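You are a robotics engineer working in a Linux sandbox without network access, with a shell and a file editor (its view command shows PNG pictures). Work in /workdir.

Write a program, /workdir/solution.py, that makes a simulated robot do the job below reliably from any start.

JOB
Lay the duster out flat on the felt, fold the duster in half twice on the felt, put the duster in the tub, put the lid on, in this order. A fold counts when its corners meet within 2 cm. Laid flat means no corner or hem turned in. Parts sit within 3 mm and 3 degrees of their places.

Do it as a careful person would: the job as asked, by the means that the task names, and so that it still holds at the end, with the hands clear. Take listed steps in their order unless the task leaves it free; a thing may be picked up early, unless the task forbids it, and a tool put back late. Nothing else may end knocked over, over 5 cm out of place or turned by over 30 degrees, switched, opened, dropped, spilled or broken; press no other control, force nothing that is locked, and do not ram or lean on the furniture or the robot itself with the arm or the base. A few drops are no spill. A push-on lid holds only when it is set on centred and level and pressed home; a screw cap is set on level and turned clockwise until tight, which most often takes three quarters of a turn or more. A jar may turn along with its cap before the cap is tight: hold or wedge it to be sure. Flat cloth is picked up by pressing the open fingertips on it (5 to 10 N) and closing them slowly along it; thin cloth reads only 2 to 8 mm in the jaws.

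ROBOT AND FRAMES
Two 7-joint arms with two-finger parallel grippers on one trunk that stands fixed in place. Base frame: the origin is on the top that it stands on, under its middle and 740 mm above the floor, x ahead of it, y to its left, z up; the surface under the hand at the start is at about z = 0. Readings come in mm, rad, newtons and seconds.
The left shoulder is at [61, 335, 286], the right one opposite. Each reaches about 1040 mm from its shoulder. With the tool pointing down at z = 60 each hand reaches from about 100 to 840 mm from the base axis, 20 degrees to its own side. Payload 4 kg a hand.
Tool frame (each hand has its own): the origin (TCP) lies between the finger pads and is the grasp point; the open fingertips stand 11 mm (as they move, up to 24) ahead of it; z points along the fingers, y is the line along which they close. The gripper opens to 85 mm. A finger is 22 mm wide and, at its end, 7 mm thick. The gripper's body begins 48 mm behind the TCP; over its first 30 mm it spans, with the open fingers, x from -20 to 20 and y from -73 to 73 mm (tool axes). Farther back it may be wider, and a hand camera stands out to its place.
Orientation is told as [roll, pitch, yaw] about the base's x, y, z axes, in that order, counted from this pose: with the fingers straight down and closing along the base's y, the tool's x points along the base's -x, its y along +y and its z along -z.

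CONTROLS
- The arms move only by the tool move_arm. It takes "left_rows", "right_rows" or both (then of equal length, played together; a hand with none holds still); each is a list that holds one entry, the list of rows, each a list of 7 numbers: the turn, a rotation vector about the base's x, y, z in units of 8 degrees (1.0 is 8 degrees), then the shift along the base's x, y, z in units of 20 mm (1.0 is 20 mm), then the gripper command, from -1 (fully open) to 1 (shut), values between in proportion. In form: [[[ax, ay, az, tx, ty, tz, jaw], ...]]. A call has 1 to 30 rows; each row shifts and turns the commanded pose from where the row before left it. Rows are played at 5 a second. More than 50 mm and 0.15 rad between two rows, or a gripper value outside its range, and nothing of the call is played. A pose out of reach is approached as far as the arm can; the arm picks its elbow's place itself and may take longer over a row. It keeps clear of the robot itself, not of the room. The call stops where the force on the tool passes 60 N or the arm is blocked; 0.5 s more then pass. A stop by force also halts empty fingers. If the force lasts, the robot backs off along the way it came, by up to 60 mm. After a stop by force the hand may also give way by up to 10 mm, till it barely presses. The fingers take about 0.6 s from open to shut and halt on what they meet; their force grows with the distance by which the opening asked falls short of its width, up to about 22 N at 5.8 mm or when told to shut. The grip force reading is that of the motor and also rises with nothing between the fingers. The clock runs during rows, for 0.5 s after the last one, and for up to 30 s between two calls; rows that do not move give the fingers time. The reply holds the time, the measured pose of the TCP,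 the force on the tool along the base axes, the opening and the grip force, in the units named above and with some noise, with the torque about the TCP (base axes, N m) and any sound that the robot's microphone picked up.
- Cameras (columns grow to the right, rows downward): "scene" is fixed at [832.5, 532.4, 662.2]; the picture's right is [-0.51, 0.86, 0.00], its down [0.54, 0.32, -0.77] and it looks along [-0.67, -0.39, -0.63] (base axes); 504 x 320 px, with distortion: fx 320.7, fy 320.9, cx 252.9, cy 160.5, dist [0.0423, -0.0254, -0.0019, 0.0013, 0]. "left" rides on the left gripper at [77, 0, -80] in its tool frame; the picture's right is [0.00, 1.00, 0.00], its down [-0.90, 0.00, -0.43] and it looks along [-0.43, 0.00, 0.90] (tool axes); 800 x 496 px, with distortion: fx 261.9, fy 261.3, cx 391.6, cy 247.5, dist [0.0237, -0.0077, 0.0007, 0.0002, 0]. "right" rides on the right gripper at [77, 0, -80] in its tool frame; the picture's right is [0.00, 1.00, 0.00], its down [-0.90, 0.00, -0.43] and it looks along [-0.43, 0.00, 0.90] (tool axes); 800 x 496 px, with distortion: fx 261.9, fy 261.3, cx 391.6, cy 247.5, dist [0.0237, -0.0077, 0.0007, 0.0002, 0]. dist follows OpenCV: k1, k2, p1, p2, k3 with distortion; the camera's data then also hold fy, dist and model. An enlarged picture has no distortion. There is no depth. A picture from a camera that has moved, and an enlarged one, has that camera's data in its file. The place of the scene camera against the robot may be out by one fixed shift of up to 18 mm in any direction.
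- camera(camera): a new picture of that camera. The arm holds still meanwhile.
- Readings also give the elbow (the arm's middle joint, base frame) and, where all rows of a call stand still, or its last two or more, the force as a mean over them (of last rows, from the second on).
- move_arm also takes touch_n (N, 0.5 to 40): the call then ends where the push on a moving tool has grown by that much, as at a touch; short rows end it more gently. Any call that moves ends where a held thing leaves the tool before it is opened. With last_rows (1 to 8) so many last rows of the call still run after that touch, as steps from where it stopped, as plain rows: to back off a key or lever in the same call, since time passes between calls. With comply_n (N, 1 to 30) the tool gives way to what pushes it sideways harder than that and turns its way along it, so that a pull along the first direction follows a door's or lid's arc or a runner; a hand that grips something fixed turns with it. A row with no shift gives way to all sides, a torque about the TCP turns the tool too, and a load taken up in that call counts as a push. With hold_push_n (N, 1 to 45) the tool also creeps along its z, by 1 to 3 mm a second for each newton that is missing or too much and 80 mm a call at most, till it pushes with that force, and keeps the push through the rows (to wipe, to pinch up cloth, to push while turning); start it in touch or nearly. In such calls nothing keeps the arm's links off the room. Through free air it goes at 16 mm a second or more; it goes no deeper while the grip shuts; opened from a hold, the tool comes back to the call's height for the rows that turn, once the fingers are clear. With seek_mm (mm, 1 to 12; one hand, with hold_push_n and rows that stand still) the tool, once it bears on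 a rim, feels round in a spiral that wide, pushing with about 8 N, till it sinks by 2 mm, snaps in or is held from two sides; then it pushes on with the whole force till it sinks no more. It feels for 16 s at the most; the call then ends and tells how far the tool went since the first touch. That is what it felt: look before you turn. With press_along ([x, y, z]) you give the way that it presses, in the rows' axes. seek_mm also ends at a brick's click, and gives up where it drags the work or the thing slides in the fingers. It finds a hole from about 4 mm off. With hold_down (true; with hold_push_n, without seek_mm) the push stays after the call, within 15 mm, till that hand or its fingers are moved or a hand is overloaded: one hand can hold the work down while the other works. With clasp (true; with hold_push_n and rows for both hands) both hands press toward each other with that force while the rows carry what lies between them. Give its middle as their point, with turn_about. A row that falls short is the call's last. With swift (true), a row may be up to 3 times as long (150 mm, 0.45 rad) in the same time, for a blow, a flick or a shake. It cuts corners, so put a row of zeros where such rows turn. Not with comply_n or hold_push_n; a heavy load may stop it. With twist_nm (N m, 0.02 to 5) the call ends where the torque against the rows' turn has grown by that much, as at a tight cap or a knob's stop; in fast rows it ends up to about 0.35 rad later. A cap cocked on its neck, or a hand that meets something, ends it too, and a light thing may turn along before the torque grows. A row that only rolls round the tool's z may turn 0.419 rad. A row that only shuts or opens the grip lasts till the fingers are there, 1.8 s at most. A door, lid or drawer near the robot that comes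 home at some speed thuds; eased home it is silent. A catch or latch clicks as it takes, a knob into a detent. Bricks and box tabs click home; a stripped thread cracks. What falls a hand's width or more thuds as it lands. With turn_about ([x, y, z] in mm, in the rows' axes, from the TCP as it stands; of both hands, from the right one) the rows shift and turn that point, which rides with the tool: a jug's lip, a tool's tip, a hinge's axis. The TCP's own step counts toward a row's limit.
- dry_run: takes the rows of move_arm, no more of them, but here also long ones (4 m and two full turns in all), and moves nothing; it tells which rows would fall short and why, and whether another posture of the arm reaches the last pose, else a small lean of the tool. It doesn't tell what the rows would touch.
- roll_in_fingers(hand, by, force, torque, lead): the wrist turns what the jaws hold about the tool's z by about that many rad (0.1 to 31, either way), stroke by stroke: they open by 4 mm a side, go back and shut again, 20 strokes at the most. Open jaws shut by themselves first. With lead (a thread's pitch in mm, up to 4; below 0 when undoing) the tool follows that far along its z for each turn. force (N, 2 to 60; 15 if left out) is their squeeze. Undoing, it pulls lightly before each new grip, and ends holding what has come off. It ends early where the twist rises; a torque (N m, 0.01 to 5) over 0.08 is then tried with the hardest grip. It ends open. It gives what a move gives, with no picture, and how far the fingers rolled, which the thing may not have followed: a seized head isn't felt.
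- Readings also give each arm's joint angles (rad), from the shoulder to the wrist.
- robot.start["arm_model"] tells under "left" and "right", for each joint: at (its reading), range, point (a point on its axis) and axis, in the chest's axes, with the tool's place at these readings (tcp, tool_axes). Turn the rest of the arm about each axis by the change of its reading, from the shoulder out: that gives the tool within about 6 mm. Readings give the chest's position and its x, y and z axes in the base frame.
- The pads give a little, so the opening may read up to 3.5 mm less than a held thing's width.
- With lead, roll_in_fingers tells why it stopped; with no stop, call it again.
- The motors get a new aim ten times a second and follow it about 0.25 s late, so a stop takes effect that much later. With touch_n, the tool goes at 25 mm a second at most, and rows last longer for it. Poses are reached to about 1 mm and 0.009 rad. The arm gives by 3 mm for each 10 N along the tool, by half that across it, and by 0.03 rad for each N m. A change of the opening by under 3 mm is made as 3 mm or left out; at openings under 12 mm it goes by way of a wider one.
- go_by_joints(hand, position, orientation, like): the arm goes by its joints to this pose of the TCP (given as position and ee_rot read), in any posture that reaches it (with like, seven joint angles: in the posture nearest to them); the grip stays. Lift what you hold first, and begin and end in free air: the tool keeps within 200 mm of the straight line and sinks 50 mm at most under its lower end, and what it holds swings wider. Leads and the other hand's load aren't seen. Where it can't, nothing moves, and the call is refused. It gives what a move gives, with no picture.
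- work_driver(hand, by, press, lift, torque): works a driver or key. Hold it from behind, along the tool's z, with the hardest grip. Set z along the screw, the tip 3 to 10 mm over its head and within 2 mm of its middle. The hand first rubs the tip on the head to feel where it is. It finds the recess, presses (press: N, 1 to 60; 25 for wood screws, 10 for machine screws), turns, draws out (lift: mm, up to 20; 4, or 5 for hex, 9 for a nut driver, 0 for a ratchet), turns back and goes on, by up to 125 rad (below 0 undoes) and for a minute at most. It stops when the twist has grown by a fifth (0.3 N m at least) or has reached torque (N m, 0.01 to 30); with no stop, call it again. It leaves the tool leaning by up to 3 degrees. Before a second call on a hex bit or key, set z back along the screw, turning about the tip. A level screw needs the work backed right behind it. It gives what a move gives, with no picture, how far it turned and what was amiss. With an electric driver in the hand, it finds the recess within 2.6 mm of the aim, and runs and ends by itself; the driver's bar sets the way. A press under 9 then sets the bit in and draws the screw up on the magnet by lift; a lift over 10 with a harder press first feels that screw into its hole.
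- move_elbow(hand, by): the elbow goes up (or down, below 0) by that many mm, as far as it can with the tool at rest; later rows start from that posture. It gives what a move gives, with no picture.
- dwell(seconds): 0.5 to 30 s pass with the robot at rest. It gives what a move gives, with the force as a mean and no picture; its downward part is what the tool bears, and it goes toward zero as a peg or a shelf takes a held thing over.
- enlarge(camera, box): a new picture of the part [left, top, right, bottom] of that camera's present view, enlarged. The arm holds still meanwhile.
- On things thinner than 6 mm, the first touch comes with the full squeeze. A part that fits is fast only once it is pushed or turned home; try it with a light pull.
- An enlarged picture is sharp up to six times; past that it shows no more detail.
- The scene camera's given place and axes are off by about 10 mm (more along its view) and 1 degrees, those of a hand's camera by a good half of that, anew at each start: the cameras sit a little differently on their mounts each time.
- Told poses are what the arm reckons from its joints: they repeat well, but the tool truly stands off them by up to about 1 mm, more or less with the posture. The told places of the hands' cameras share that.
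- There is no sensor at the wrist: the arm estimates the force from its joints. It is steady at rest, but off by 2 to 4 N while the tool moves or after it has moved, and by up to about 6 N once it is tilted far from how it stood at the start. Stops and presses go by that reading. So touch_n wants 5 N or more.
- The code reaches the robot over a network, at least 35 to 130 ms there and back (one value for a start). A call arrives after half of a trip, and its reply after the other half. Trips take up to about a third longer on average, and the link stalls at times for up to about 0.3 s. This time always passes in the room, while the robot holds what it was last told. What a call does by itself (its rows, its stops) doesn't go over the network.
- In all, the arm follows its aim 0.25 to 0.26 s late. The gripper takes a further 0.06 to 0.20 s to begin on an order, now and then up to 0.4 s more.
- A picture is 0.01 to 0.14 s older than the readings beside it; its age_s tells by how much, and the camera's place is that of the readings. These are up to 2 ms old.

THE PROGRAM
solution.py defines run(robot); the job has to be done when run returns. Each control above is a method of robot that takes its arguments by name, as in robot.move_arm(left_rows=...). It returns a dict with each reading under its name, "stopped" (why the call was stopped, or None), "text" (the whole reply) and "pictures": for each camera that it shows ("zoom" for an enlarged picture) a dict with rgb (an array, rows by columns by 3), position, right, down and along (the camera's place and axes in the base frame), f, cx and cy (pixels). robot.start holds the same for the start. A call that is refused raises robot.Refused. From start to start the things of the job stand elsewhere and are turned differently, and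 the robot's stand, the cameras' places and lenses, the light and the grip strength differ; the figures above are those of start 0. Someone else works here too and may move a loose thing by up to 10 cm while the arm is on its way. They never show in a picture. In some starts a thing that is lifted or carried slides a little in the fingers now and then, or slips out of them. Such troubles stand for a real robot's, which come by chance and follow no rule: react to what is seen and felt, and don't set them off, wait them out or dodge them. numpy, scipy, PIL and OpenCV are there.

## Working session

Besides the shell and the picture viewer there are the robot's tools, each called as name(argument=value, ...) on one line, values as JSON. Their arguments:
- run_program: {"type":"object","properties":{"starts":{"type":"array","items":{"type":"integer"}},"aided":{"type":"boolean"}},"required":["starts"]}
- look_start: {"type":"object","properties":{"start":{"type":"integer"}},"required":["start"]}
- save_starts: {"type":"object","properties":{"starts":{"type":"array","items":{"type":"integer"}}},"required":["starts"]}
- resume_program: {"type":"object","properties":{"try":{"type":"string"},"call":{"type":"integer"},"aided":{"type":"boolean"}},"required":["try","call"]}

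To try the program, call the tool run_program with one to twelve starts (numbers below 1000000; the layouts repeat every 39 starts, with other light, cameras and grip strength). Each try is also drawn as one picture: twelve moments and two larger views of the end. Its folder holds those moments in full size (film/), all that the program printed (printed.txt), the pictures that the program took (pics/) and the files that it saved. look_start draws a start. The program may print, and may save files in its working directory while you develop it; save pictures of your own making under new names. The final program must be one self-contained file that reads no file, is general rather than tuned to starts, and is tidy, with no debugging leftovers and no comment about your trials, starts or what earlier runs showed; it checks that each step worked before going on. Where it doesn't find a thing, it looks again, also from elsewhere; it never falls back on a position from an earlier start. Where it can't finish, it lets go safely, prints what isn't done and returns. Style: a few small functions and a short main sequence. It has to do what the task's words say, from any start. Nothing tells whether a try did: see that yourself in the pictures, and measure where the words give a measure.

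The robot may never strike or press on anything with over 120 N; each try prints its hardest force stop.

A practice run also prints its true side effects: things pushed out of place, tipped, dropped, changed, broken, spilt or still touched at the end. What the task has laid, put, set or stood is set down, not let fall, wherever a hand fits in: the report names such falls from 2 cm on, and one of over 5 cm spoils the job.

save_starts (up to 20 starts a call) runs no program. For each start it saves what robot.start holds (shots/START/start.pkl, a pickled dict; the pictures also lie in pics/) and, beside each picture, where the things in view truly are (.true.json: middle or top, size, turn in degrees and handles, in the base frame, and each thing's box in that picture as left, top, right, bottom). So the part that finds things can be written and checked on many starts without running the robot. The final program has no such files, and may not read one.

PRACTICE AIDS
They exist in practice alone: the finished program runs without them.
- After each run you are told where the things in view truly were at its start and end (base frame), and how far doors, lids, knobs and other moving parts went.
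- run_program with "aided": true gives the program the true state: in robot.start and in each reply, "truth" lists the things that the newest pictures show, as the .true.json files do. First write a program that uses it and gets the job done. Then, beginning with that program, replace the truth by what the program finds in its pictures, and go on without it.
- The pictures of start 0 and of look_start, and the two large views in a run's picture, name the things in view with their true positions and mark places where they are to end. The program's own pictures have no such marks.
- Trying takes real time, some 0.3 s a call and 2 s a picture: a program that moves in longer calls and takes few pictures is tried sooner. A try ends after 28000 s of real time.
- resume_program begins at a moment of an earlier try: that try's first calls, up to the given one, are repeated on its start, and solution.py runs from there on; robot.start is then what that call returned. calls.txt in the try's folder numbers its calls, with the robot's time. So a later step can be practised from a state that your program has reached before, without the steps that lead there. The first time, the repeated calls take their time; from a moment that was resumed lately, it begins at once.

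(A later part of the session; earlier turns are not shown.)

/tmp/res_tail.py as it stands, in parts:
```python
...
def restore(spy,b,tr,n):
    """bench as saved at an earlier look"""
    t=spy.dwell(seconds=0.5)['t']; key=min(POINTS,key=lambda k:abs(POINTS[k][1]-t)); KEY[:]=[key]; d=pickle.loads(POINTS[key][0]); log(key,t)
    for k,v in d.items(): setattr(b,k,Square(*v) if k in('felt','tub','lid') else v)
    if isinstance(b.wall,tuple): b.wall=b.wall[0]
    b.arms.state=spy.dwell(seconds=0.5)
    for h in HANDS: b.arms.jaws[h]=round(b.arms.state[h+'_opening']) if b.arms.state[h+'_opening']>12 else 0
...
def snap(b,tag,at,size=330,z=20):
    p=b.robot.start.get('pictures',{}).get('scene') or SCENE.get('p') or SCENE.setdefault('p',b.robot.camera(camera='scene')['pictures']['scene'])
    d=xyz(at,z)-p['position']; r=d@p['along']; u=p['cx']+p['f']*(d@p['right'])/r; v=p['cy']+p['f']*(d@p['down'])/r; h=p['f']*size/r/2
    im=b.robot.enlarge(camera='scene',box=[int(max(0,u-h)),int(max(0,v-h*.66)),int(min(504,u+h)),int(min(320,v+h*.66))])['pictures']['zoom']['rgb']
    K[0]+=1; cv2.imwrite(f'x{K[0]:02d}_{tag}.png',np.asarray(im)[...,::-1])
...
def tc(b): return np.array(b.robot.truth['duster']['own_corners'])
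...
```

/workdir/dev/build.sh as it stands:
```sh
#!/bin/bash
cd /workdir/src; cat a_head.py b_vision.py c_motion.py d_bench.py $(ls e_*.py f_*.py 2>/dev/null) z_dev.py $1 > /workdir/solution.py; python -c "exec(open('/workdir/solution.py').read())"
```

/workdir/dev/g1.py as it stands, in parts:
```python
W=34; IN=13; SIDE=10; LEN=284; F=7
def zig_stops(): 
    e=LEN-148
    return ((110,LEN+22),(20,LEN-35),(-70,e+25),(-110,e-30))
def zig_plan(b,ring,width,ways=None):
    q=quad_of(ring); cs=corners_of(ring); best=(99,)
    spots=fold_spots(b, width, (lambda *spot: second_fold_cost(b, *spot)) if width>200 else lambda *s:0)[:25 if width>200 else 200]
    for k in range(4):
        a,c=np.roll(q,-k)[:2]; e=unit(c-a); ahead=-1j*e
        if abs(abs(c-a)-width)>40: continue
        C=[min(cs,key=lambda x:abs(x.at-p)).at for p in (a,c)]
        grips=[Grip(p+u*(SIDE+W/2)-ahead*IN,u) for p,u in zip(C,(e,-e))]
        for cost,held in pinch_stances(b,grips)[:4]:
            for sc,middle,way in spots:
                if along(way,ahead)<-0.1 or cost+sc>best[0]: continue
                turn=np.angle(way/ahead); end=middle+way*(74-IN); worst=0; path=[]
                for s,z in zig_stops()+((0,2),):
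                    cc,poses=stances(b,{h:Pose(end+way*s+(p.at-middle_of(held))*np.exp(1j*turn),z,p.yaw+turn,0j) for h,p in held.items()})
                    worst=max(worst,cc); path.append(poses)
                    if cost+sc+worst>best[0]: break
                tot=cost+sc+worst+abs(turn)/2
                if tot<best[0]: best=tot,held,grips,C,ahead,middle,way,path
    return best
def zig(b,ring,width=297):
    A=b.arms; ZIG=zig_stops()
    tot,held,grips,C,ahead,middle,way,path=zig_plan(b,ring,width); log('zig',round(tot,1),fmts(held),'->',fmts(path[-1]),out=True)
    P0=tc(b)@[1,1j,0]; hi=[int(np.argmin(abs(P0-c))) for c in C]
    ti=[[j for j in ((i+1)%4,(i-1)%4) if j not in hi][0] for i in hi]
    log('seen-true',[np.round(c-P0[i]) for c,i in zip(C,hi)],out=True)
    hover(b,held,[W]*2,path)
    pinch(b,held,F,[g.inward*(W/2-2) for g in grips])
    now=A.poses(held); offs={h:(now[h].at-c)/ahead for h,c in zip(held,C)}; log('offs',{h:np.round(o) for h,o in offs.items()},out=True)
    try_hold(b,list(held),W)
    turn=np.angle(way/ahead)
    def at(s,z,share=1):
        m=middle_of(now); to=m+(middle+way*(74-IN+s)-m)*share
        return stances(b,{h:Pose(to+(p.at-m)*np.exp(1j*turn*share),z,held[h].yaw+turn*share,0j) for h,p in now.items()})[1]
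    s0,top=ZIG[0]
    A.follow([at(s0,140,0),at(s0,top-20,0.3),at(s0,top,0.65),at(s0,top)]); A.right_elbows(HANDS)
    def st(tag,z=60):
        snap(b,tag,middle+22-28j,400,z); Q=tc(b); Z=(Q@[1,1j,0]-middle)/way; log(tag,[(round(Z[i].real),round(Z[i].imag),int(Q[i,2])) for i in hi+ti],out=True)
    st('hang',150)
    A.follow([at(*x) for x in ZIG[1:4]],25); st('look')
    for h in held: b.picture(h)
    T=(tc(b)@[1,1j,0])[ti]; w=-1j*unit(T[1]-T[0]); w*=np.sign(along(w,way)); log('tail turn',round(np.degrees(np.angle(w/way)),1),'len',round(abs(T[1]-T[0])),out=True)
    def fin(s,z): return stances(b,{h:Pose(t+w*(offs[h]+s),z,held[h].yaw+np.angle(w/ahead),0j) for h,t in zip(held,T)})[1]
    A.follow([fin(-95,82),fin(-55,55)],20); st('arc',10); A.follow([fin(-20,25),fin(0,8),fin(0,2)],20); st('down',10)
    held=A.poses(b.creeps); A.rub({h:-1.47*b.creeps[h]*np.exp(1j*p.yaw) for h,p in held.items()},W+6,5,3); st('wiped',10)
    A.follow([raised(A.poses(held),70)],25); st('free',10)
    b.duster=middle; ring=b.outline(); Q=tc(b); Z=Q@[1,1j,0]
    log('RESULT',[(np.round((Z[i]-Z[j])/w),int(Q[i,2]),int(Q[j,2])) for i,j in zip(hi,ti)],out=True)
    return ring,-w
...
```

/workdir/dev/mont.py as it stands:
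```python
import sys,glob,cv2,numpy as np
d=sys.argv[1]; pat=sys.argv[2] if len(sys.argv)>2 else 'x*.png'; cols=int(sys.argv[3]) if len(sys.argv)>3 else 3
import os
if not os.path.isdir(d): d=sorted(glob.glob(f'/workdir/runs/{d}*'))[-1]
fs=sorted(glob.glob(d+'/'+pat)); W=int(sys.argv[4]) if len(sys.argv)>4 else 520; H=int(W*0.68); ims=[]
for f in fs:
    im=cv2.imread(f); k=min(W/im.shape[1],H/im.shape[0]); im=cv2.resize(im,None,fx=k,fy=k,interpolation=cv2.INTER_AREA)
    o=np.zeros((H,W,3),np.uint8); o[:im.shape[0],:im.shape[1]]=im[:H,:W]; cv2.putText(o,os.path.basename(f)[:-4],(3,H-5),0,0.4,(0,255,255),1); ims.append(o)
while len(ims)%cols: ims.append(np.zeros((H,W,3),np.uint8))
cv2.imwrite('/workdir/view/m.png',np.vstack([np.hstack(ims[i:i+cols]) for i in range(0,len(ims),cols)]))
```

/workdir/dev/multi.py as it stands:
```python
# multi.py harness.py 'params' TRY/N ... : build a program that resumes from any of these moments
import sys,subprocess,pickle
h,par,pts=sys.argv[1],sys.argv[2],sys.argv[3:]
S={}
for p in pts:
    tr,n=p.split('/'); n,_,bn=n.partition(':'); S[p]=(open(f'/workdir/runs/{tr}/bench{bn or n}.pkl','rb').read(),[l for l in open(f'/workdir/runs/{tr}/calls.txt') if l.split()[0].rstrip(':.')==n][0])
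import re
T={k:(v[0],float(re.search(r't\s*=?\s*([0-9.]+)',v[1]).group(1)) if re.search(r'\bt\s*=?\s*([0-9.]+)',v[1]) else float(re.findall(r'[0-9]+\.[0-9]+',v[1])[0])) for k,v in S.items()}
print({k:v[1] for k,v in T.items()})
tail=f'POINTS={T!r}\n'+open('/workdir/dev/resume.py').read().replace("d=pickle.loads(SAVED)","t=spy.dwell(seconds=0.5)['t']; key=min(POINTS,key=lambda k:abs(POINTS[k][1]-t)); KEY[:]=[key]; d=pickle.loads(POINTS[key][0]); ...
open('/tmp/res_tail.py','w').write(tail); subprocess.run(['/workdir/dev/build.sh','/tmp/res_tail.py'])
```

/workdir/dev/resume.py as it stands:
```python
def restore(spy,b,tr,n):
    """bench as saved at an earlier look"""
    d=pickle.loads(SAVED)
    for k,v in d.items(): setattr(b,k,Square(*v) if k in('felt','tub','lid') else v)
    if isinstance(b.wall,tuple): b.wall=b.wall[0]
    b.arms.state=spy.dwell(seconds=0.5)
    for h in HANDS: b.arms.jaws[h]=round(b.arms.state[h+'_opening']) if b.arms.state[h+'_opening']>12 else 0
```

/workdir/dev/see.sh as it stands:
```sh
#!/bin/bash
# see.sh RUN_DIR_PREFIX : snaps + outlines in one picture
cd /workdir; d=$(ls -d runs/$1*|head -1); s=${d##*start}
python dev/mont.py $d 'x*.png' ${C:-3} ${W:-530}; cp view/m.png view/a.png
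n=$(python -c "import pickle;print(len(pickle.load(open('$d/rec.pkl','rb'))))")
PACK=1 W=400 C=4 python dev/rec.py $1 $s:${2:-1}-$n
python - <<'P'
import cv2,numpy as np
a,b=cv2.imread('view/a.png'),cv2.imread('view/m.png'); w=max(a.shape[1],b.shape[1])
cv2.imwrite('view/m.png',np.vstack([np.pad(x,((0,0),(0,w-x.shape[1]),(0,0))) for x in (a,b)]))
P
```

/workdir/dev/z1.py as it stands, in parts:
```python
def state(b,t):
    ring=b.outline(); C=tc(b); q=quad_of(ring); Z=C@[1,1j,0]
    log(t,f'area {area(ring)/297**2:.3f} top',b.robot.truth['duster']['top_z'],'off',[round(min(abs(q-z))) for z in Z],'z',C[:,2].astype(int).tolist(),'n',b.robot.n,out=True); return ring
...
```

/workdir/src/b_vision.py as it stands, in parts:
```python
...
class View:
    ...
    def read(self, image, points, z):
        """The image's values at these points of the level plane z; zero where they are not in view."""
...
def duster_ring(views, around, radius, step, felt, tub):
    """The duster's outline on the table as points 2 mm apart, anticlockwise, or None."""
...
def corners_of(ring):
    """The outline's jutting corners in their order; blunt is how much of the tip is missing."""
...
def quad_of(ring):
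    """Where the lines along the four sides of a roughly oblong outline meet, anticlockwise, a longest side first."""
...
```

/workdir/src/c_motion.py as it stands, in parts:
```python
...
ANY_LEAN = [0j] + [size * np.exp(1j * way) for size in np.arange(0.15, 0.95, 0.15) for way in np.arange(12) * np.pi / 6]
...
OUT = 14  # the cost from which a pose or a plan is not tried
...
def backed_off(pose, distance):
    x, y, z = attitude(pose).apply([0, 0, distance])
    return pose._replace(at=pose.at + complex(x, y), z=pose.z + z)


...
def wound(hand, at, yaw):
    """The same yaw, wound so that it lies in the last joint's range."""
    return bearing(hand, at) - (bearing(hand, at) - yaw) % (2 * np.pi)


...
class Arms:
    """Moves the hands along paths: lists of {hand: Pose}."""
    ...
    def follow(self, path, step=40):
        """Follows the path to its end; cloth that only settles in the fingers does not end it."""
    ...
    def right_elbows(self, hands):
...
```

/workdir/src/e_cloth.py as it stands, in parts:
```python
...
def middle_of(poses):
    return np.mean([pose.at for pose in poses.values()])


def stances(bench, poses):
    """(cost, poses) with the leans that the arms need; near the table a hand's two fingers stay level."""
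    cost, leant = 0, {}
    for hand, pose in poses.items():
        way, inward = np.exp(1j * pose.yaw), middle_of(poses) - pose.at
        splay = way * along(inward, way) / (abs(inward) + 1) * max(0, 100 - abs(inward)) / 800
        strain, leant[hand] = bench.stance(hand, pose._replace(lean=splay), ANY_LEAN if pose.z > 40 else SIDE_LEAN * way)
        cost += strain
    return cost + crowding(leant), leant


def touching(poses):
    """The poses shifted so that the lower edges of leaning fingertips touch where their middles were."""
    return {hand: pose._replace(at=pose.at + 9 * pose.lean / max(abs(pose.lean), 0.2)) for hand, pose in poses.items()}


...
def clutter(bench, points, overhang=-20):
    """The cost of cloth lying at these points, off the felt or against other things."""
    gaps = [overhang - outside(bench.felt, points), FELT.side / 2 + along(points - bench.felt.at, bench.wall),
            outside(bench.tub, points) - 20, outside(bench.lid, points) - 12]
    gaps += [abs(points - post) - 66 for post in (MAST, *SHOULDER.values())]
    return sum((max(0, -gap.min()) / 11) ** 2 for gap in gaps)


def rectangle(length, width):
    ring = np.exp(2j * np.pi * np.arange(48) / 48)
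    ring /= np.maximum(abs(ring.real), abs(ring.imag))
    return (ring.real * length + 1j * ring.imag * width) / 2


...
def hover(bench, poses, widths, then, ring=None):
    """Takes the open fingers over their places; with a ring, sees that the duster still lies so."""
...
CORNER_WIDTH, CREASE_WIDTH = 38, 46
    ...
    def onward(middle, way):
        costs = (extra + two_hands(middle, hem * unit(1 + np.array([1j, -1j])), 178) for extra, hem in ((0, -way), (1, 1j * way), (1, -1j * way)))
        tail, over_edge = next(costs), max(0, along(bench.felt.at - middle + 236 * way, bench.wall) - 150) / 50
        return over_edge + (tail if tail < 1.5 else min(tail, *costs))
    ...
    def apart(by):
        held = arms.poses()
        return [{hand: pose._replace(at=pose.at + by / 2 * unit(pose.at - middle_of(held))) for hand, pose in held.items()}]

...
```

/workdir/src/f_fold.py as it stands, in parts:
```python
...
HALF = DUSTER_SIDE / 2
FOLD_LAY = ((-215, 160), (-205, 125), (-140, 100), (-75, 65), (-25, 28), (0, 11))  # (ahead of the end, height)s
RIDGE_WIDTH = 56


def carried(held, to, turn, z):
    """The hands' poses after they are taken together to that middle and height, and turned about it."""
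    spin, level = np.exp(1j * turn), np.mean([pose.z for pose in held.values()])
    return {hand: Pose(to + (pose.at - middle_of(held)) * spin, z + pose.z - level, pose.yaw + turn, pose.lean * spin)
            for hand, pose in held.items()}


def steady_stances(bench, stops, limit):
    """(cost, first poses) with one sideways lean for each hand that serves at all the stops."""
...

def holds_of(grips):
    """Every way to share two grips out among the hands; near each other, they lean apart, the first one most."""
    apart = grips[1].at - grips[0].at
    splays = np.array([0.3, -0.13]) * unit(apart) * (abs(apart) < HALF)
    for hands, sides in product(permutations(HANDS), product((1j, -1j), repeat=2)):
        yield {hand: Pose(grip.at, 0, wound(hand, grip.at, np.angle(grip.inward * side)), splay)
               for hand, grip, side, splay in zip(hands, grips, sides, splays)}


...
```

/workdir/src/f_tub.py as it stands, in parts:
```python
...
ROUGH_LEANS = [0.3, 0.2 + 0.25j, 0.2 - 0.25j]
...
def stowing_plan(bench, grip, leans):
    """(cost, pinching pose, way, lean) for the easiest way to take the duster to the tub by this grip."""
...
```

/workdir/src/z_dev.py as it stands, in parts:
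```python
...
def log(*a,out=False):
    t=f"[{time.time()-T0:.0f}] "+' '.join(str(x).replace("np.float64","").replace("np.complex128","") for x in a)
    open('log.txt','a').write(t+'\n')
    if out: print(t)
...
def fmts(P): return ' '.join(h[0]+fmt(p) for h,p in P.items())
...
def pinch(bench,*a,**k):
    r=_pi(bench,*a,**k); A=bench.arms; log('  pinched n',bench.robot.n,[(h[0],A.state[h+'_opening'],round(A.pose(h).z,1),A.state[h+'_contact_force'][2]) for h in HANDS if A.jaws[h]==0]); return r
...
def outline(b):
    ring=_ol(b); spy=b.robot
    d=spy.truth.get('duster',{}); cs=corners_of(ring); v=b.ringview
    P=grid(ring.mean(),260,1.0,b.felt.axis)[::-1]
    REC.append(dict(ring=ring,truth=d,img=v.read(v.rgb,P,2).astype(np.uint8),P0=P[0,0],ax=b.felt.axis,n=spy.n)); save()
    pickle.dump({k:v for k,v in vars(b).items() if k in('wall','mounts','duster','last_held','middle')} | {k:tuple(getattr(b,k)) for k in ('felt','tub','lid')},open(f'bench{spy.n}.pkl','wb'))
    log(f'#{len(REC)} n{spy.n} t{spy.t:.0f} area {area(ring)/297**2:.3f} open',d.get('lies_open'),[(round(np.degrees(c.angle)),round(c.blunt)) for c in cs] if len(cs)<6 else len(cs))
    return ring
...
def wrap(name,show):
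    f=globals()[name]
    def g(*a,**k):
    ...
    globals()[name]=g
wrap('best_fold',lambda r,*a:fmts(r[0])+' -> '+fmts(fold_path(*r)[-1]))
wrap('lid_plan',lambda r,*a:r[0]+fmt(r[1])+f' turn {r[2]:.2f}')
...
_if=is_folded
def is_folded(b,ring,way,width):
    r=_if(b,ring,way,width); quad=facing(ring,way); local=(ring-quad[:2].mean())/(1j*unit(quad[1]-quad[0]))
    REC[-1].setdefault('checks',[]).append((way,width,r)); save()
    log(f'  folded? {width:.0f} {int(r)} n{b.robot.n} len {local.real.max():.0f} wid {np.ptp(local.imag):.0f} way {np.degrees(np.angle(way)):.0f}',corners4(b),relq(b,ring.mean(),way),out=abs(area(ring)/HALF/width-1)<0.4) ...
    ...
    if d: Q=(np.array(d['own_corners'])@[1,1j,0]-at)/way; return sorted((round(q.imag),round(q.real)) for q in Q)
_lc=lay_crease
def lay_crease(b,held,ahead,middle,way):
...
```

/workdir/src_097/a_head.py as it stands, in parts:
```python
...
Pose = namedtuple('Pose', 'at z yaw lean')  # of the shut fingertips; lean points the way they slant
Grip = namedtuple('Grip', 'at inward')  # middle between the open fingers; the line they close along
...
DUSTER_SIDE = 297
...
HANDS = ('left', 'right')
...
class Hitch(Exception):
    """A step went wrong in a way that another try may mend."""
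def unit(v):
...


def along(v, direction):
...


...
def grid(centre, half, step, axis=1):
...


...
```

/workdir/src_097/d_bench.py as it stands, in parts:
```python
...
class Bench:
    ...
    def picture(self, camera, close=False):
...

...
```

```bash
cd /workdir; python - <<'E'
s=open('dev/g1.py').read()
s=s.replace("W=34; IN=13; SIDE=10; LEN=284; F=7","W=30; IN=7; SIDE=11; LEN=262; F=7; LAND=((-50,58),(-15,36),(5,22),(0,2))")
s=s.replace("grips=[Grip(p+u*(SIDE+W/2)-ahead*IN,u) for p,u in zip(C,(e,-e))]","grips=[Grip(p+u*SIDE-ahead*(IN+W/2),-ahead) for p,u in zip(C,(e,-e))]")
s=s.replace("74-IN","74-IN-W")
s=s.replace("return ((110,LEN+22),(20,LEN-35),(-70,e+25),(-110,e-30))","return ((120,LEN+22),(30,LEN-35),(-60,e+25),(-90,e-25))")
s=s.replace("A.follow([fin(-95,82),fin(-55,55)],20); st('arc',10); A.follow([fin(-20,25),fin(0,8),fin(0,2)],20); st('down',10)","A.follow([fin(*x) for x in LAND[:-1]],20); st('arc',10); A.follow([fin(*LAND[-1])],10); st('down',10)")
open('dev/g1.py','w').write(s)
E
python dev/multi.py g1.py '' 098_start61/129 098_start44/171 097_start14/123 098_start41/298
```

```text
{'098_start61/129': 244.4, '098_start44/171': 320.9, '097_start14/123': 224.1, '098_start41/298': 514.2}
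```

resume_program(try="098_start61", call=129, aided=true)

```text
start 61: the program ran to its end; ended at 282 s after 14 calls; force stops 0; side effects: none; picture: runs/104_start61/film.png
truly, at the start (base frame, mm): duster middle [190.0, 95.0, 16.0], its own corners [[292.0, 111.0, 1.0], [260.0, 24.0, 6.0], [116.0, 127.0, 1.0], [179.0, 187.0, 1.0]], 27% lying open; felt top [474.0, 276.0, 0.0], turned 45.0 degrees; duster tub top [773.0, 429.0, 4.0], turned 51.0 degrees; tub middle [773.0, 429.0, 25.0], turned 51.0 degrees; tub lid middle [538.0, 570.0, 17.0], turned -167.0 degrees
truly, at the end (base frame, mm): duster middle [484.0, 276.0, 1.0], its own corners [[428.0, 479.0, 1.0], [674.0, 321.0, 3.0], [542.0, 74.0, 1.0], [293.0, 225.0, 8.0]], 97% lying open; felt top [474.0, 276.0, 0.0], turned 45.0 degrees; duster tub top [773.0, 429.0, 4.0], turned 51.0 degrees; tub middle [773.0, 429.0, 25.0], turned 51.0 degrees; tub lid middle [538.0, 570.0, 17.0], turned -167.0 degrees
[15] zig 3.4 r(516,91,0 y-119 l0) l(648,325,0 y-119 l0) -> r(507,119,2 y-75 l0) l(439,378,2 y-75 l0)
[15] seen-true [(1+3j), (-1+1j)]
[34] offs {'right': (-33+13j), 'left': (-31-11j)}
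[45] EXC Hitch('the pinch did not hold') [('test', 1730), ('zig', 1709), ('try_hold', 1633), ('try_hold', 824)]
[45] end t 281.5 calls 14 [(0.95)]
```

```bash
cd /workdir; bash dev/see.sh 104 2
```

```text
Traceback (most recent call last):
  File "/workdir/dev/mont.py", line 10, in <module>
    cv2.imwrite('/workdir/view/m.png',np.vstack([np.hstack(ims[i:i+cols]) for i in range(0,len(ims),cols)]))
                                      ~~~~~~~~~^^^^^^^^^^^^^^^^^^^^^^^^^^^^^^^^^^^^^^^^^^^^^^^^^^^^^^^^^^^^
    return _nx.concatenate(arrs, 0, dtype=dtype, casting=casting)
           ~~~~~~~~~~~~~~~^^^^^^^^^^^^^^^^^^^^^^^^^^^^^^^^^^^^^^^
ValueError: need at least one array to concatenate
Traceback (most recent call last):
  File "/workdir/dev/rec.py", line 18, in <module>
    cv2.imwrite('/workdir/view/m.png',np.vstack([np.hstack(ims[i:i+cols]) for i in range(0,len(ims),cols)]))
                                      ~~~~~~~~~^^^^^^^^^^^^^^^^^^^^^^^^^^^^^^^^^^^^^^^^^^^^^^^^^^^^^^^^^^^^
ValueError: need at least one array to concatenate
```

View /workdir/view/m.png

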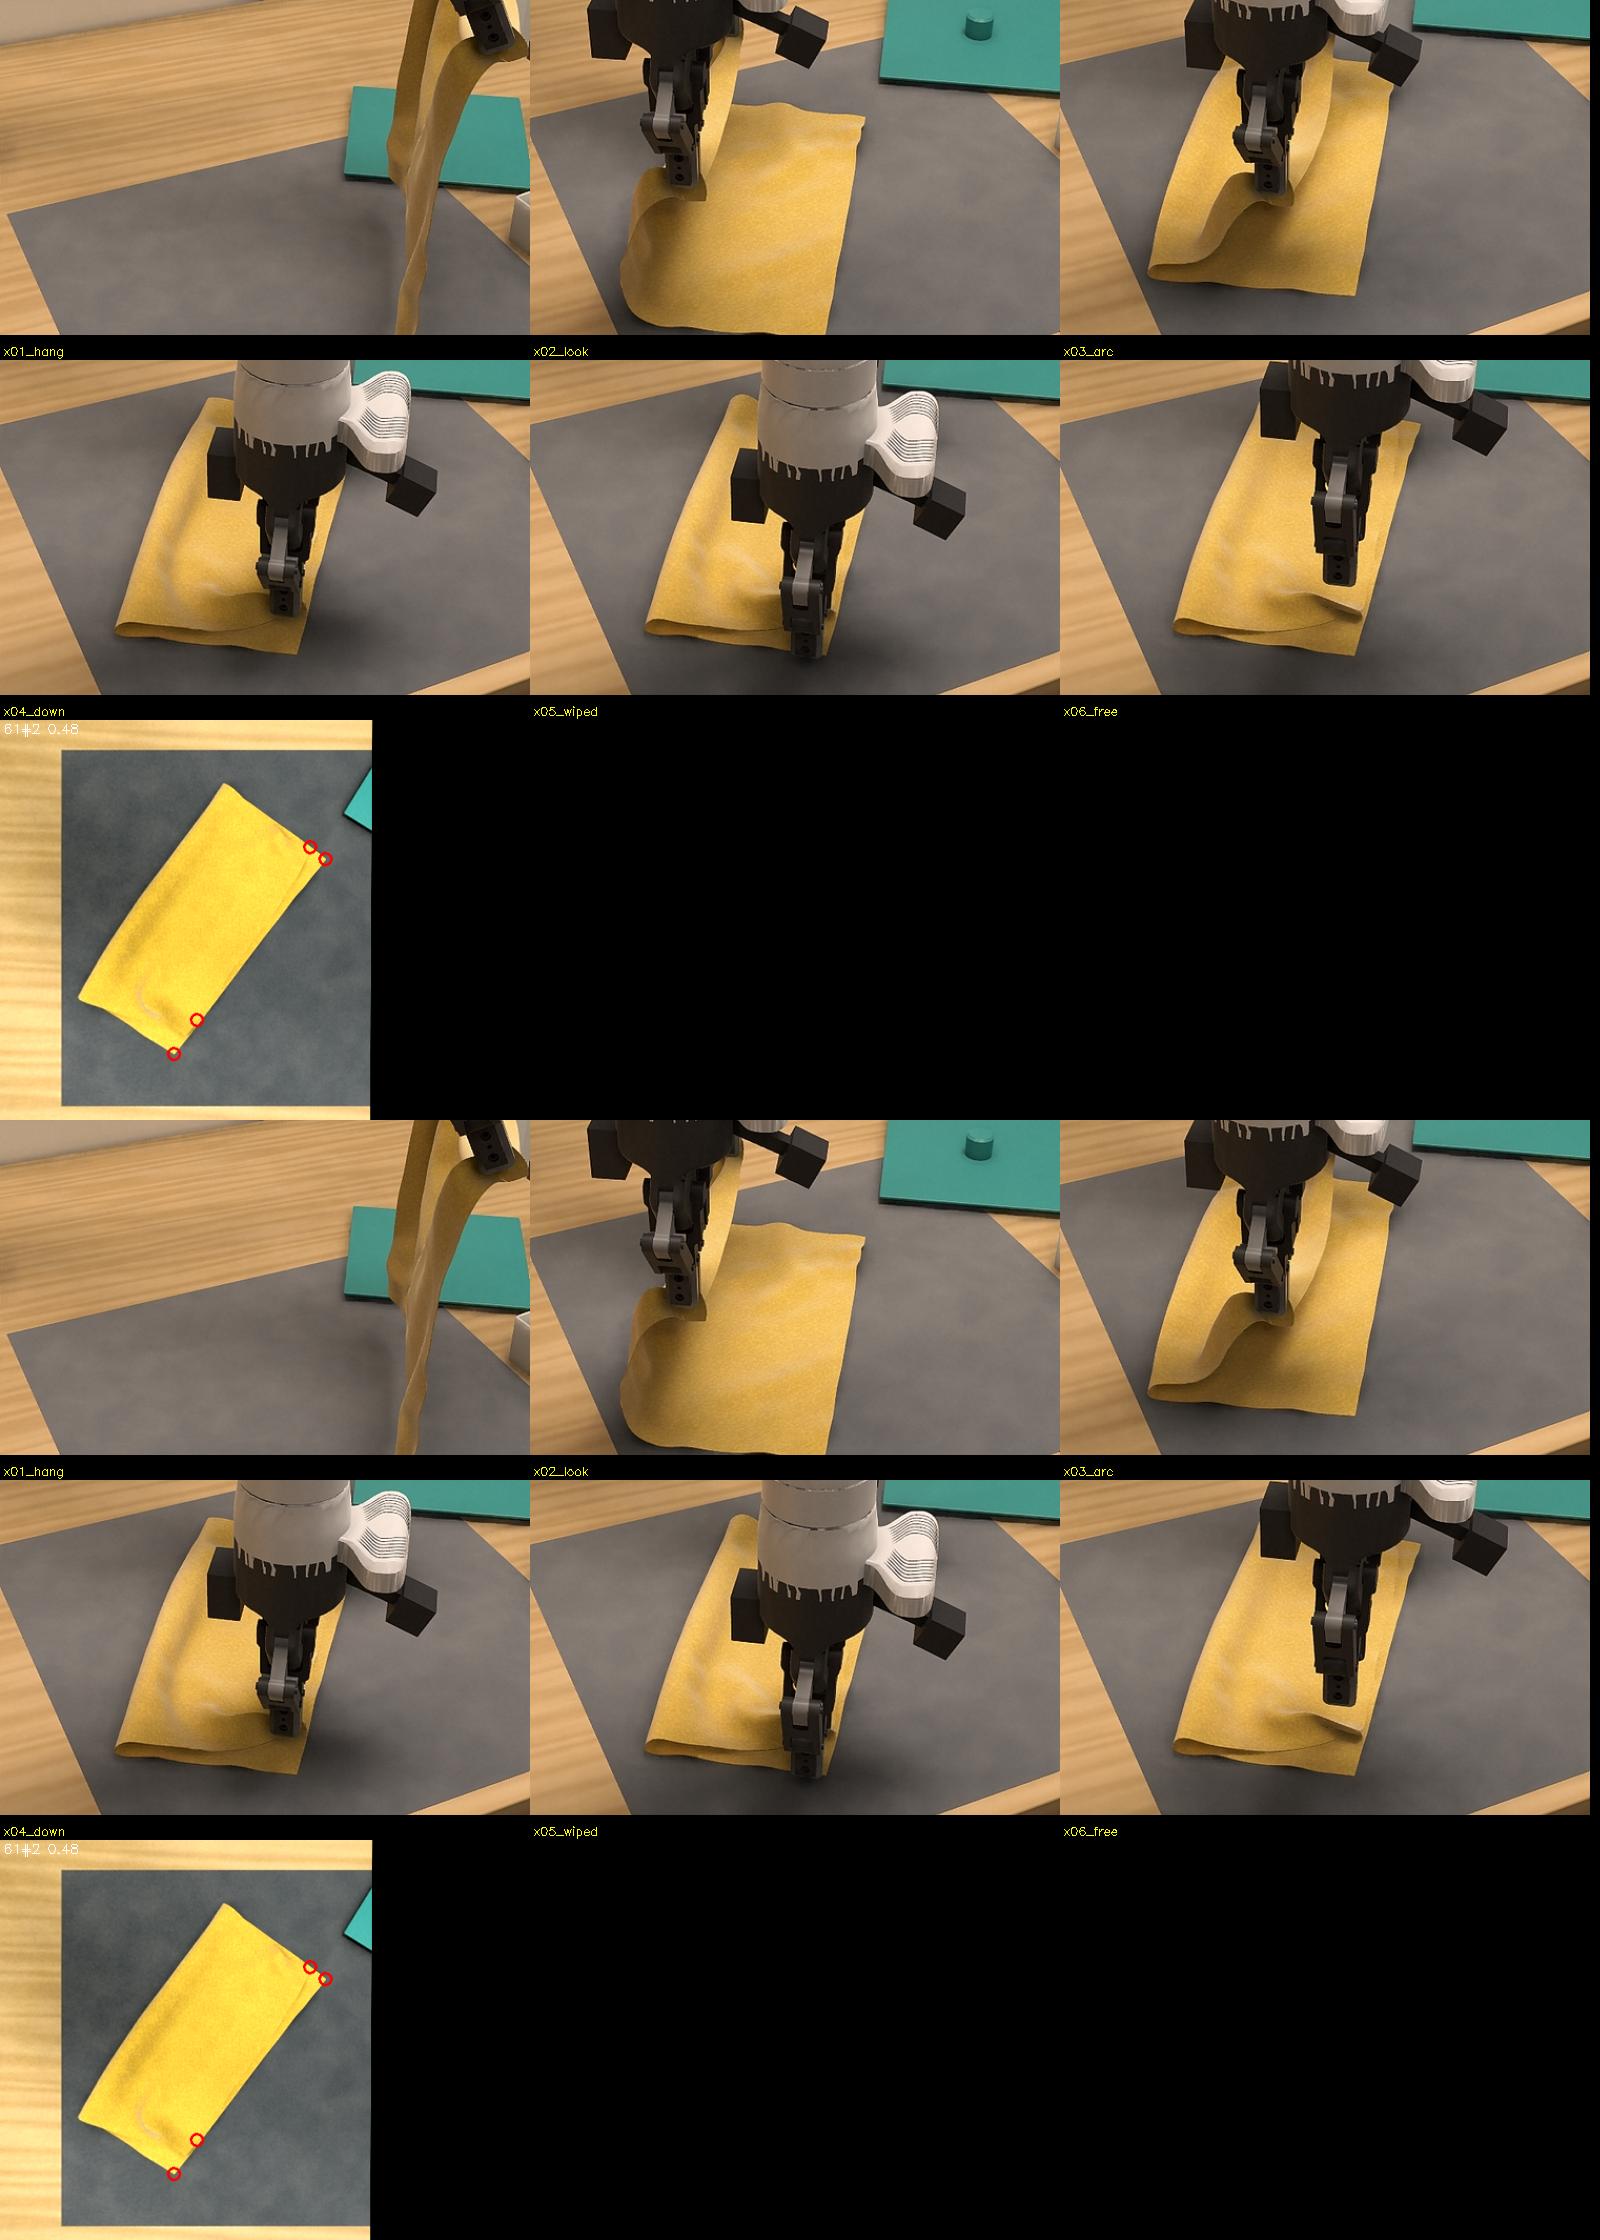

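```bash
cd /workdir; grep -E "pinched|tried" runs/104*/log.txt; sed -i 's/^cd \/workdir; d=/cd \/workdir; rm -f view\/m.png view\/a.png; d=/' dev/see.sh; python dev/multi.py g1.py 'W=38; IN=8; LEN=254' 098_start61/129 098_start44/171 097_start14/123 098_start41/298
```

```text
[34]   pinched n 10 [('l', 1.6, (1.2), 7.5), ('r', 0.8, (1.0), 6.7)]
[45]   tried [('r', 0.4), ('l', 1.6)]
{'098_start61/129': 244.4, '098_start44/171': 320.9, '097_start14/123': 224.1, '098_start41/298': 514.2}
```

resume_program(try="098_start61", call=129, aided=true)

```text
start 61: the program ran to its end; ended at 296 s after 29 calls; force stops 0; side effects: none; picture: runs/105_start61/film.png
truly, at the start (base frame, mm): duster middle [190.0, 95.0, 16.0], its own corners [[292.0, 111.0, 1.0], [260.0, 24.0, 6.0], [116.0, 127.0, 1.0], [179.0, 187.0, 1.0]], 27% lying open; felt top [474.0, 276.0, 0.0], turned 45.0 degrees; duster tub top [773.0, 429.0, 4.0], turned 51.0 degrees; tub middle [773.0, 429.0, 25.0], turned 51.0 degrees; tub lid middle [538.0, 570.0, 17.0], turned -167.0 degrees
truly, at the end (base frame, mm): duster middle [493.0, 262.0, 3.0], its own corners [[529.0, 420.0, 1.0], [525.0, 418.0, 5.0], [600.0, 145.0, 1.0], [597.0, 141.0, 1.0]], 50% lying open; felt top [474.0, 276.0, 0.0], turned 45.0 degrees; duster tub top [773.0, 429.0, 4.0], turned 51.0 degrees; tub middle [773.0, 429.0, 25.0], turned 51.0 degrees; tub lid middle [538.0, 570.0, 17.0], turned -167.0 degrees
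[13] zig 3.4 r(512,94,0 y-119 l0) l(644,327,0 y-119 l0) -> r(498,116,2 y-75 l0) l(430,376,2 y-75 l0)
[13] seen-true [(1+3j), (-1+1j)]
[29] offs {'right': (-41+13j), 'left': (-41-11j)}
[41] hang [(161, -146, 270), (160, 144, 264), (135, -129, 28), (154, 149, 23)]
[48] look [(-53, -146, 69), (-52, 145, 70), (119, -134, 1), (122, 151, 1)]
[50] tail turn -0.7 len 285
[55] arc [(92, -134, 10), (97, 151, 10), (115, -135, 1), (128, 151, 2)]
[59] down [(92, -132, 1), (96, 151, 2), (112, -135, 1), (128, 152, 1)]
[66] wiped [(134, -132, 1), (132, 150, 1), (130, -136, 0), (137, 151, 0)]
[68] free [(133, -133, 1), (131, 150, 5), (130, -136, 1), (136, 151, 1)]
[73] RESULT [((4+3j), 1, 1), ((-4-1j), 5, 1)]
[73] end t 295.6 calls 29 [(0.95), (0.49)]
```

```bash
cd /workdir; W=400 C=4 bash dev/see.sh 105 2
```

```text
(no output)
```

View /workdir/view/m.png

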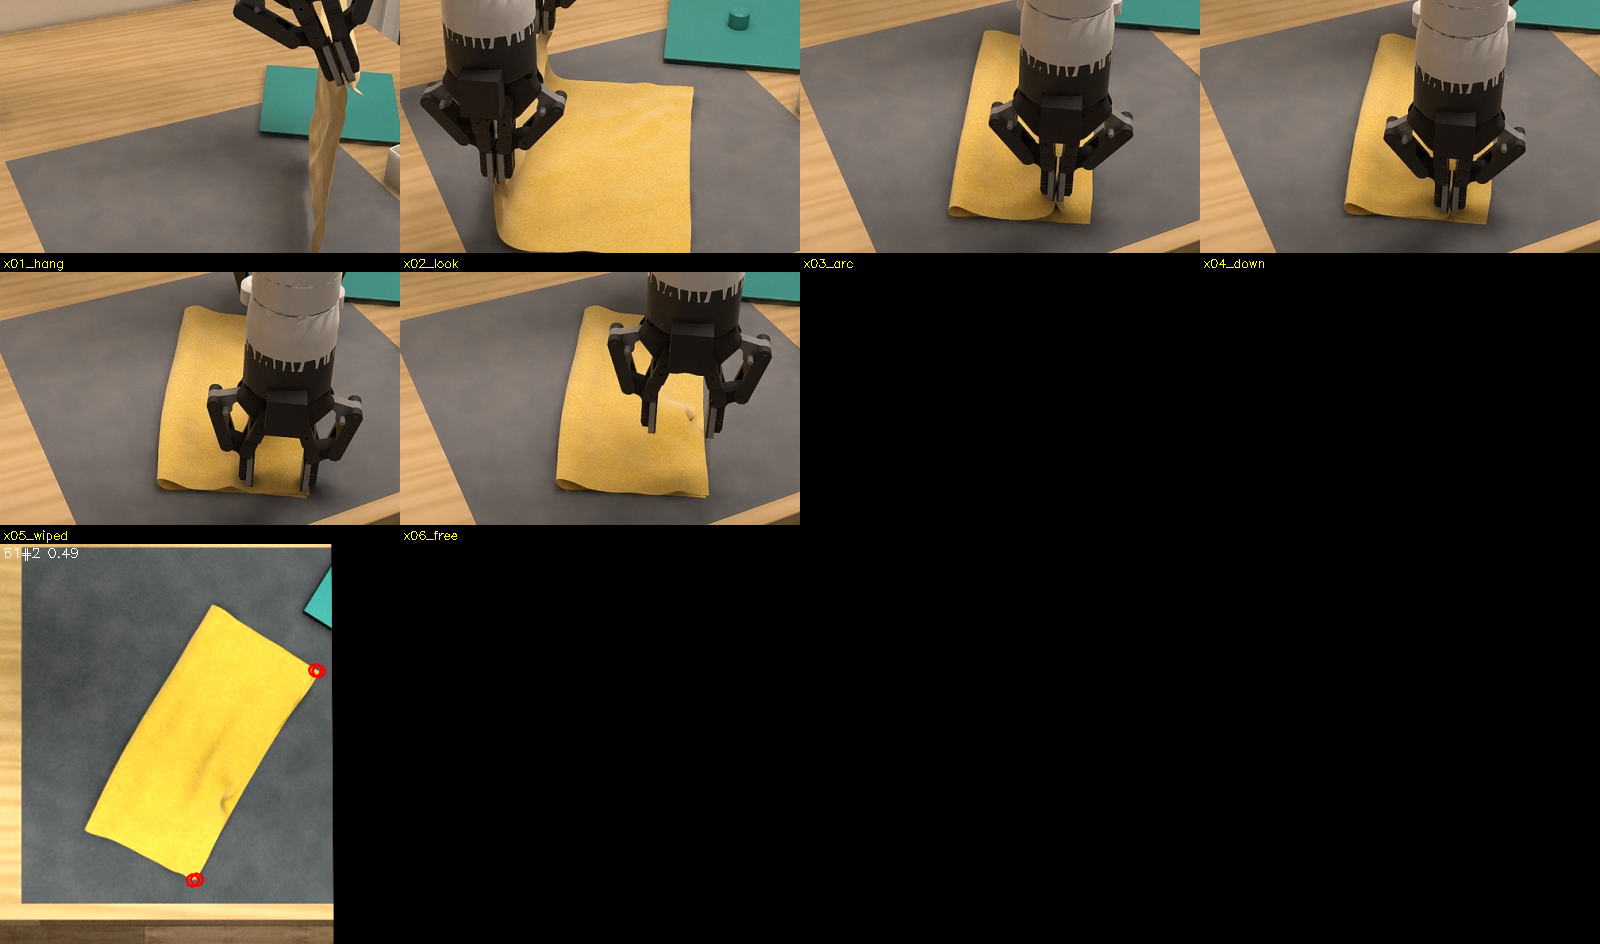

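```bash
cd /workdir; python dev/mont.py runs/105_start61/pics '*t.png' 2 700; ls runs/105_start61/pics | tr '\n' ' '
```

```text
158_zoom.json 158_zoom.png 163_zoom.json 163_zoom.png 173_scene.json 173_scene.png 174_zoom.json 174_zoom.png 176_zoom.json 176_zoom.png 177_right.json 177_right.png 178_left.json 178_left.png 180_zoom.json 180_zoom.png 182_zoom.json 182_zoom.png 184_zoom.json 184_zoom.png 186_zoom.json 186_zoom.png 190_zoom.json 190_zoom.png 
```

View /workdir/view/m.png

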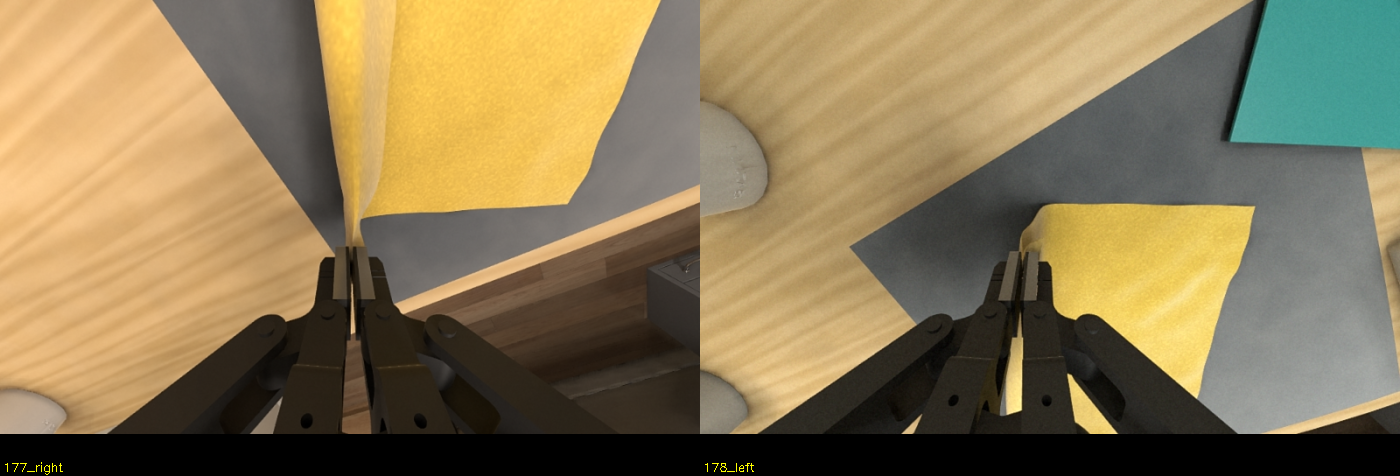

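```bash
cd /workdir; cp -r src src_098; python - <<'E'
s=open('src/f_fold.py').read()
a=s.index('def holds_of'); 
head=s[:a].replace("""FOLD_LAY = ((-215, 160), (-205, 125), (-140, 100), (-75, 65), (-25, 28), (0, 11))  # (ahead of the end, height)s
RIDGE_WIDTH = 56
""","""# (ahead of the end, height)s: the far half is laid down backwards, and the held half is brought forward over it.
FOLD_LAY = ((69, 276), (-21, 219), (-100, 131), (-105, 85), (-45, 52))
LANDING = ((-15, 36), (5, 22), (0, 2))
""")
body='''def end_holds(a, b):
    """Every way for the hands to take these two corners, closing along the sides; near each other, they lean apart."""
    across = unit(b - a)
    for hands, sides in product(permutations(HANDS), product((1, -1), repeat=2)):
        yield {hand: Pose(corner + 11 * inboard + 27j * across, 0, wound(hand, corner, np.angle(across * side)), 0.1 * inboard * (abs(b - a) < 200))
               for hand, corner, inboard, side in zip(hands, (a, b), (across, -across), sides)}


def fold_path(held, ahead, middle, way):
    """Hangs the duster by the held end (3 stops), and lays it down double with its middle there and its ends that way."""
    end, turn = middle + way * 33, np.angle(way / ahead)
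    start, (run, top) = middle_of(held), FOLD_LAY[0]
    rise = [carried(held, start + (end + way * run - start) * share, turn * share, top * z) for share, z in ((0, 0.5), (0.3, 0.93), (0.65, 1))]
    return rise + [carried(held, end + way * s, turn, z) for s, z in FOLD_LAY + LANDING]


def fold_cost(bench, held, ahead, middle, way, limit):
    """(cost, pinching poses) for a fold by this hold."""
    path = fold_path(held, ahead, middle, way)
    effort = abs(np.angle(way / ahead)) / 2 + abs(middle_of(path[3]) - middle_of(held)) / 500
    cost, poses = steady_stances(bench, [held, path[-1]], limit - effort)
    for stop in (3, 6, 1) if poses else ():
        if cost + effort < limit:
            cost = max(cost, stances(bench, fold_path(poses, ahead, middle, way)[stop])[0])
    return cost + effort, poses


def best_fold(bench, ends, spots):
    """The corners, pinching poses, side that they face, and spot for the easiest fold by one of these ends."""
    best, limit = None, 2 * OUT
    holds = [(end, held, -1j * unit(end[1] - end[0])) for end in ends for held in end_holds(*end) if steady_stances(bench, [held], OUT)[0] < OUT]
    for (spot_cost, middle, way), (end, held, ahead) in product(spots, holds):
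        if spot_cost < limit and along(way, ahead) > -0.1:
            cost, poses = fold_cost(bench, held, ahead, middle, way, min(OUT, limit - spot_cost))
            if cost < min(OUT, limit - spot_cost):
                best, limit = (dict(zip(poses, end)), touching(poses), ahead, middle, way), spot_cost + cost
    if not best:
        raise Hitch('the hands do not reach to fold the duster')
    return best


def fold_spots(bench, width, onward):
    """(cost, middle, way)s on the felt for a folded duster of this width; onward(middle, way) costs the next step."""
    spots, shape = [], rectangle(HALF + 40, width + 20)
    for way in bench.felt.axis * np.exp(2j * np.pi * np.arange(12) / 12):
        for middle in grid(bench.felt.at, 105, 52.5, bench.felt.axis).ravel():
            cost = clutter(bench, middle + way * shape, -10)
            if cost < 3:
                spots.append((cost + onward(middle, way), middle, way))
    return sorted(spots, key=cost_of)


def second_fold_cost(bench, middle, way):
    best = OUT
    for ahead in (1j * way, -1j * way):
        for held in end_holds(*(middle + ahead * HALF * np.array([1 - 0.5j, 1 + 0.5j]))):
            best = min(best, fold_cost(bench, held, ahead, middle, ahead, best)[0])
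    return best


def facing(ring, way):
    """The outline's corners, beginning with the side that faces that way."""
    quad = quad_of(ring)
    return np.roll(quad, -np.argmax(along(quad + np.roll(quad, -1), way)))


def corner_seen(bench, hand, near, inward, reach):
    """Where the hand's own camera sees the duster's corner that should lie near that place."""
    ring = duster_ring([bench.picture(hand)], near, 120, 0.8, bench.felt, bench.tub)
    for corner in corners_of(ring) if ring is not None else ():
        if abs(corner.at - near) < reach and along(corner.inward, inward) > 0.8:
            return corner.at - corner.inward * corner.blunt
    raise Hitch('a corner is not where it should be')


def fold(bench, ends, spots):
    """Folds the duster in half by one of these ends; returns the way that its ends then face."""
    arms = bench.arms
    corners, poses, ahead, middle, way = best_fold(bench, ends, spots)
    inwards = {hand: unit(unit(middle_of(poses) - pose.at) - ahead) for hand, pose in poses.items()}
    hover(bench, poses, [CORNER_WIDTH] * 2, fold_path(poses, ahead, middle, way))
    corners = {hand: corner_seen(bench, hand, corners[hand], inwards[hand], 22) for hand in poses}
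    pinch(bench, poses, 7, [-ahead * (CORNER_WIDTH / 2 - 2)] * 2)
    held = {hand: pose._replace(at=arms.pose(hand).at) for hand, pose in poses.items()}
    try_hold(bench, HANDS, CORNER_WIDTH)
    path, bench.duster = [stances(bench, stop)[1] for stop in fold_path(held, ahead, middle, way)[:-len(LANDING)]], middle
    arms.follow(path[:4])
    arms.right_elbows(HANDS)
    arms.follow(path[4:], 25)
    spin = way / ahead
    mates = {hand: corner_seen(bench, hand, middle + 33 * way + (corners[hand] - middle_of(held)) * spin, inwards[hand] * spin, 50) for hand in held}
    spin = unit((mates['left'] - mates['right']) / (corners['left'] - corners['right']))
    arms.follow([{hand: Pose(mates[hand] + (pose.at - corners[hand] + ahead * s) * spin, z, pose.yaw + np.angle(spin), pose.lean * spin)
                  for hand, pose in held.items()} for s, z in LANDING], 15)
    wipe_off(bench, CORNER_WIDTH + 6)
    return ahead * spin


def fold_once(bench, ring):
    quad = quad_of(ring)
    return fold(bench, list(zip(quad, np.roll(quad, -1))), fold_spots(bench, DUSTER_SIDE, lambda *spot: second_fold_cost(bench, *spot)))


def fold_again(bench, ring, to_hems):
    quad = facing(ring, to_hems)
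    spots = fold_spots(bench, HALF, lambda middle, way: stowing_plan(bench, Grip(middle - 60 * way, way), ROUGH_LEANS)[0])
    return fold(bench, [quad[1:3], quad[[3, 0]]], spots)


def skimming(pose):
    """The pose with the fingertips just over the cloth."""
    return backed_off(pose, 4 + 11 * abs(pose.lean))


'''
open('src/f_fold.py','w').write(head+body+s[s.index('def is_folded'):])
e=open('src/e_cloth.py').read()
e=e.replace("pose._replace(lean=splay), ANY_LEAN","pose._replace(lean=pose.lean + splay), ANY_LEAN")
open('src/e_cloth.py','w').write(e)
z=open('src/z_dev.py').read()
z=z.replace("wrap('best_fold',lambda r,*a:fmts(r[0])+' -> '+fmts(fold_path(*r)[-1]))","wrap('best_fold',lambda r,*a:fmts(r[1])+' -> '+fmts(fold_path(*r[1:])[-1]))")
z=z[:z.index('_lc=lay_crease')]+'''_cs=corner_seen
def corner_seen(b,h,near,inw,reach):
    r=_cs(b,h,near,inw,reach); d=b.robot.truth.get('duster'); t=''
    if d: C=np.array(d['own_corners']); Z=C@[1,1j,0]; k=np.argsort(abs(Z-r))[:2]; t=[(np.round((Z[i]-r)/-inw),int(C[i,2])) for i in k if abs(Z[i]-r)<30]
    log('  corner',h,h in b.mounts,'n',b.robot.n,'vs plan',np.round((r-near)/-inw),'true-seen',t); return r
LIMIT=900
'''
open('src/z_dev.py','w').write(z)
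E
cat > dev/g2.py <<'E'
def stage(b,tag,at,z=20):
    snap(b,tag,at+22-28j,330,z); Q=tc(b); log(tag,[tuple(int(x) for x in q) for q in Q],[b.arms.state[h+'_opening'] for h in HANDS],out=True)
_th2=try_hold
def try_hold(b,hands,w):
    if FILM: stage(b,'pinched',middle_of(b.arms.poses(hands)))
    _th2(b,hands,w)
    if FILM: stage(b,'tried',middle_of(b.arms.poses(hands)))
_wo2=wipe_off
def wipe_off(b,w):
    if FILM: stage(b,'down',b.duster)
    _wo2(b,w)
    if FILM: stage(b,'free',b.duster)
_re=Arms.right_elbows
FILM=False
def test(spy,b):
    global FILM
    restore(spy,b,0,0); ring=b.outline(); way=fold_once(b,ring); ring=b.outline(); is_folded(b,ring,-way,297)
    FILM=True
    way=fold_again(b,ring,way); ring=b.outline(); is_folded(b,ring,-way,148.5)
E
python dev/multi.py g2.py '' 098_start61/129 098_start44/171 097_start14/123 098_start41/298
```

```text
{'098_start61/129': 244.4, '098_start44/171': 320.9, '097_start14/123': 224.1, '098_start41/298': 514.2}
```

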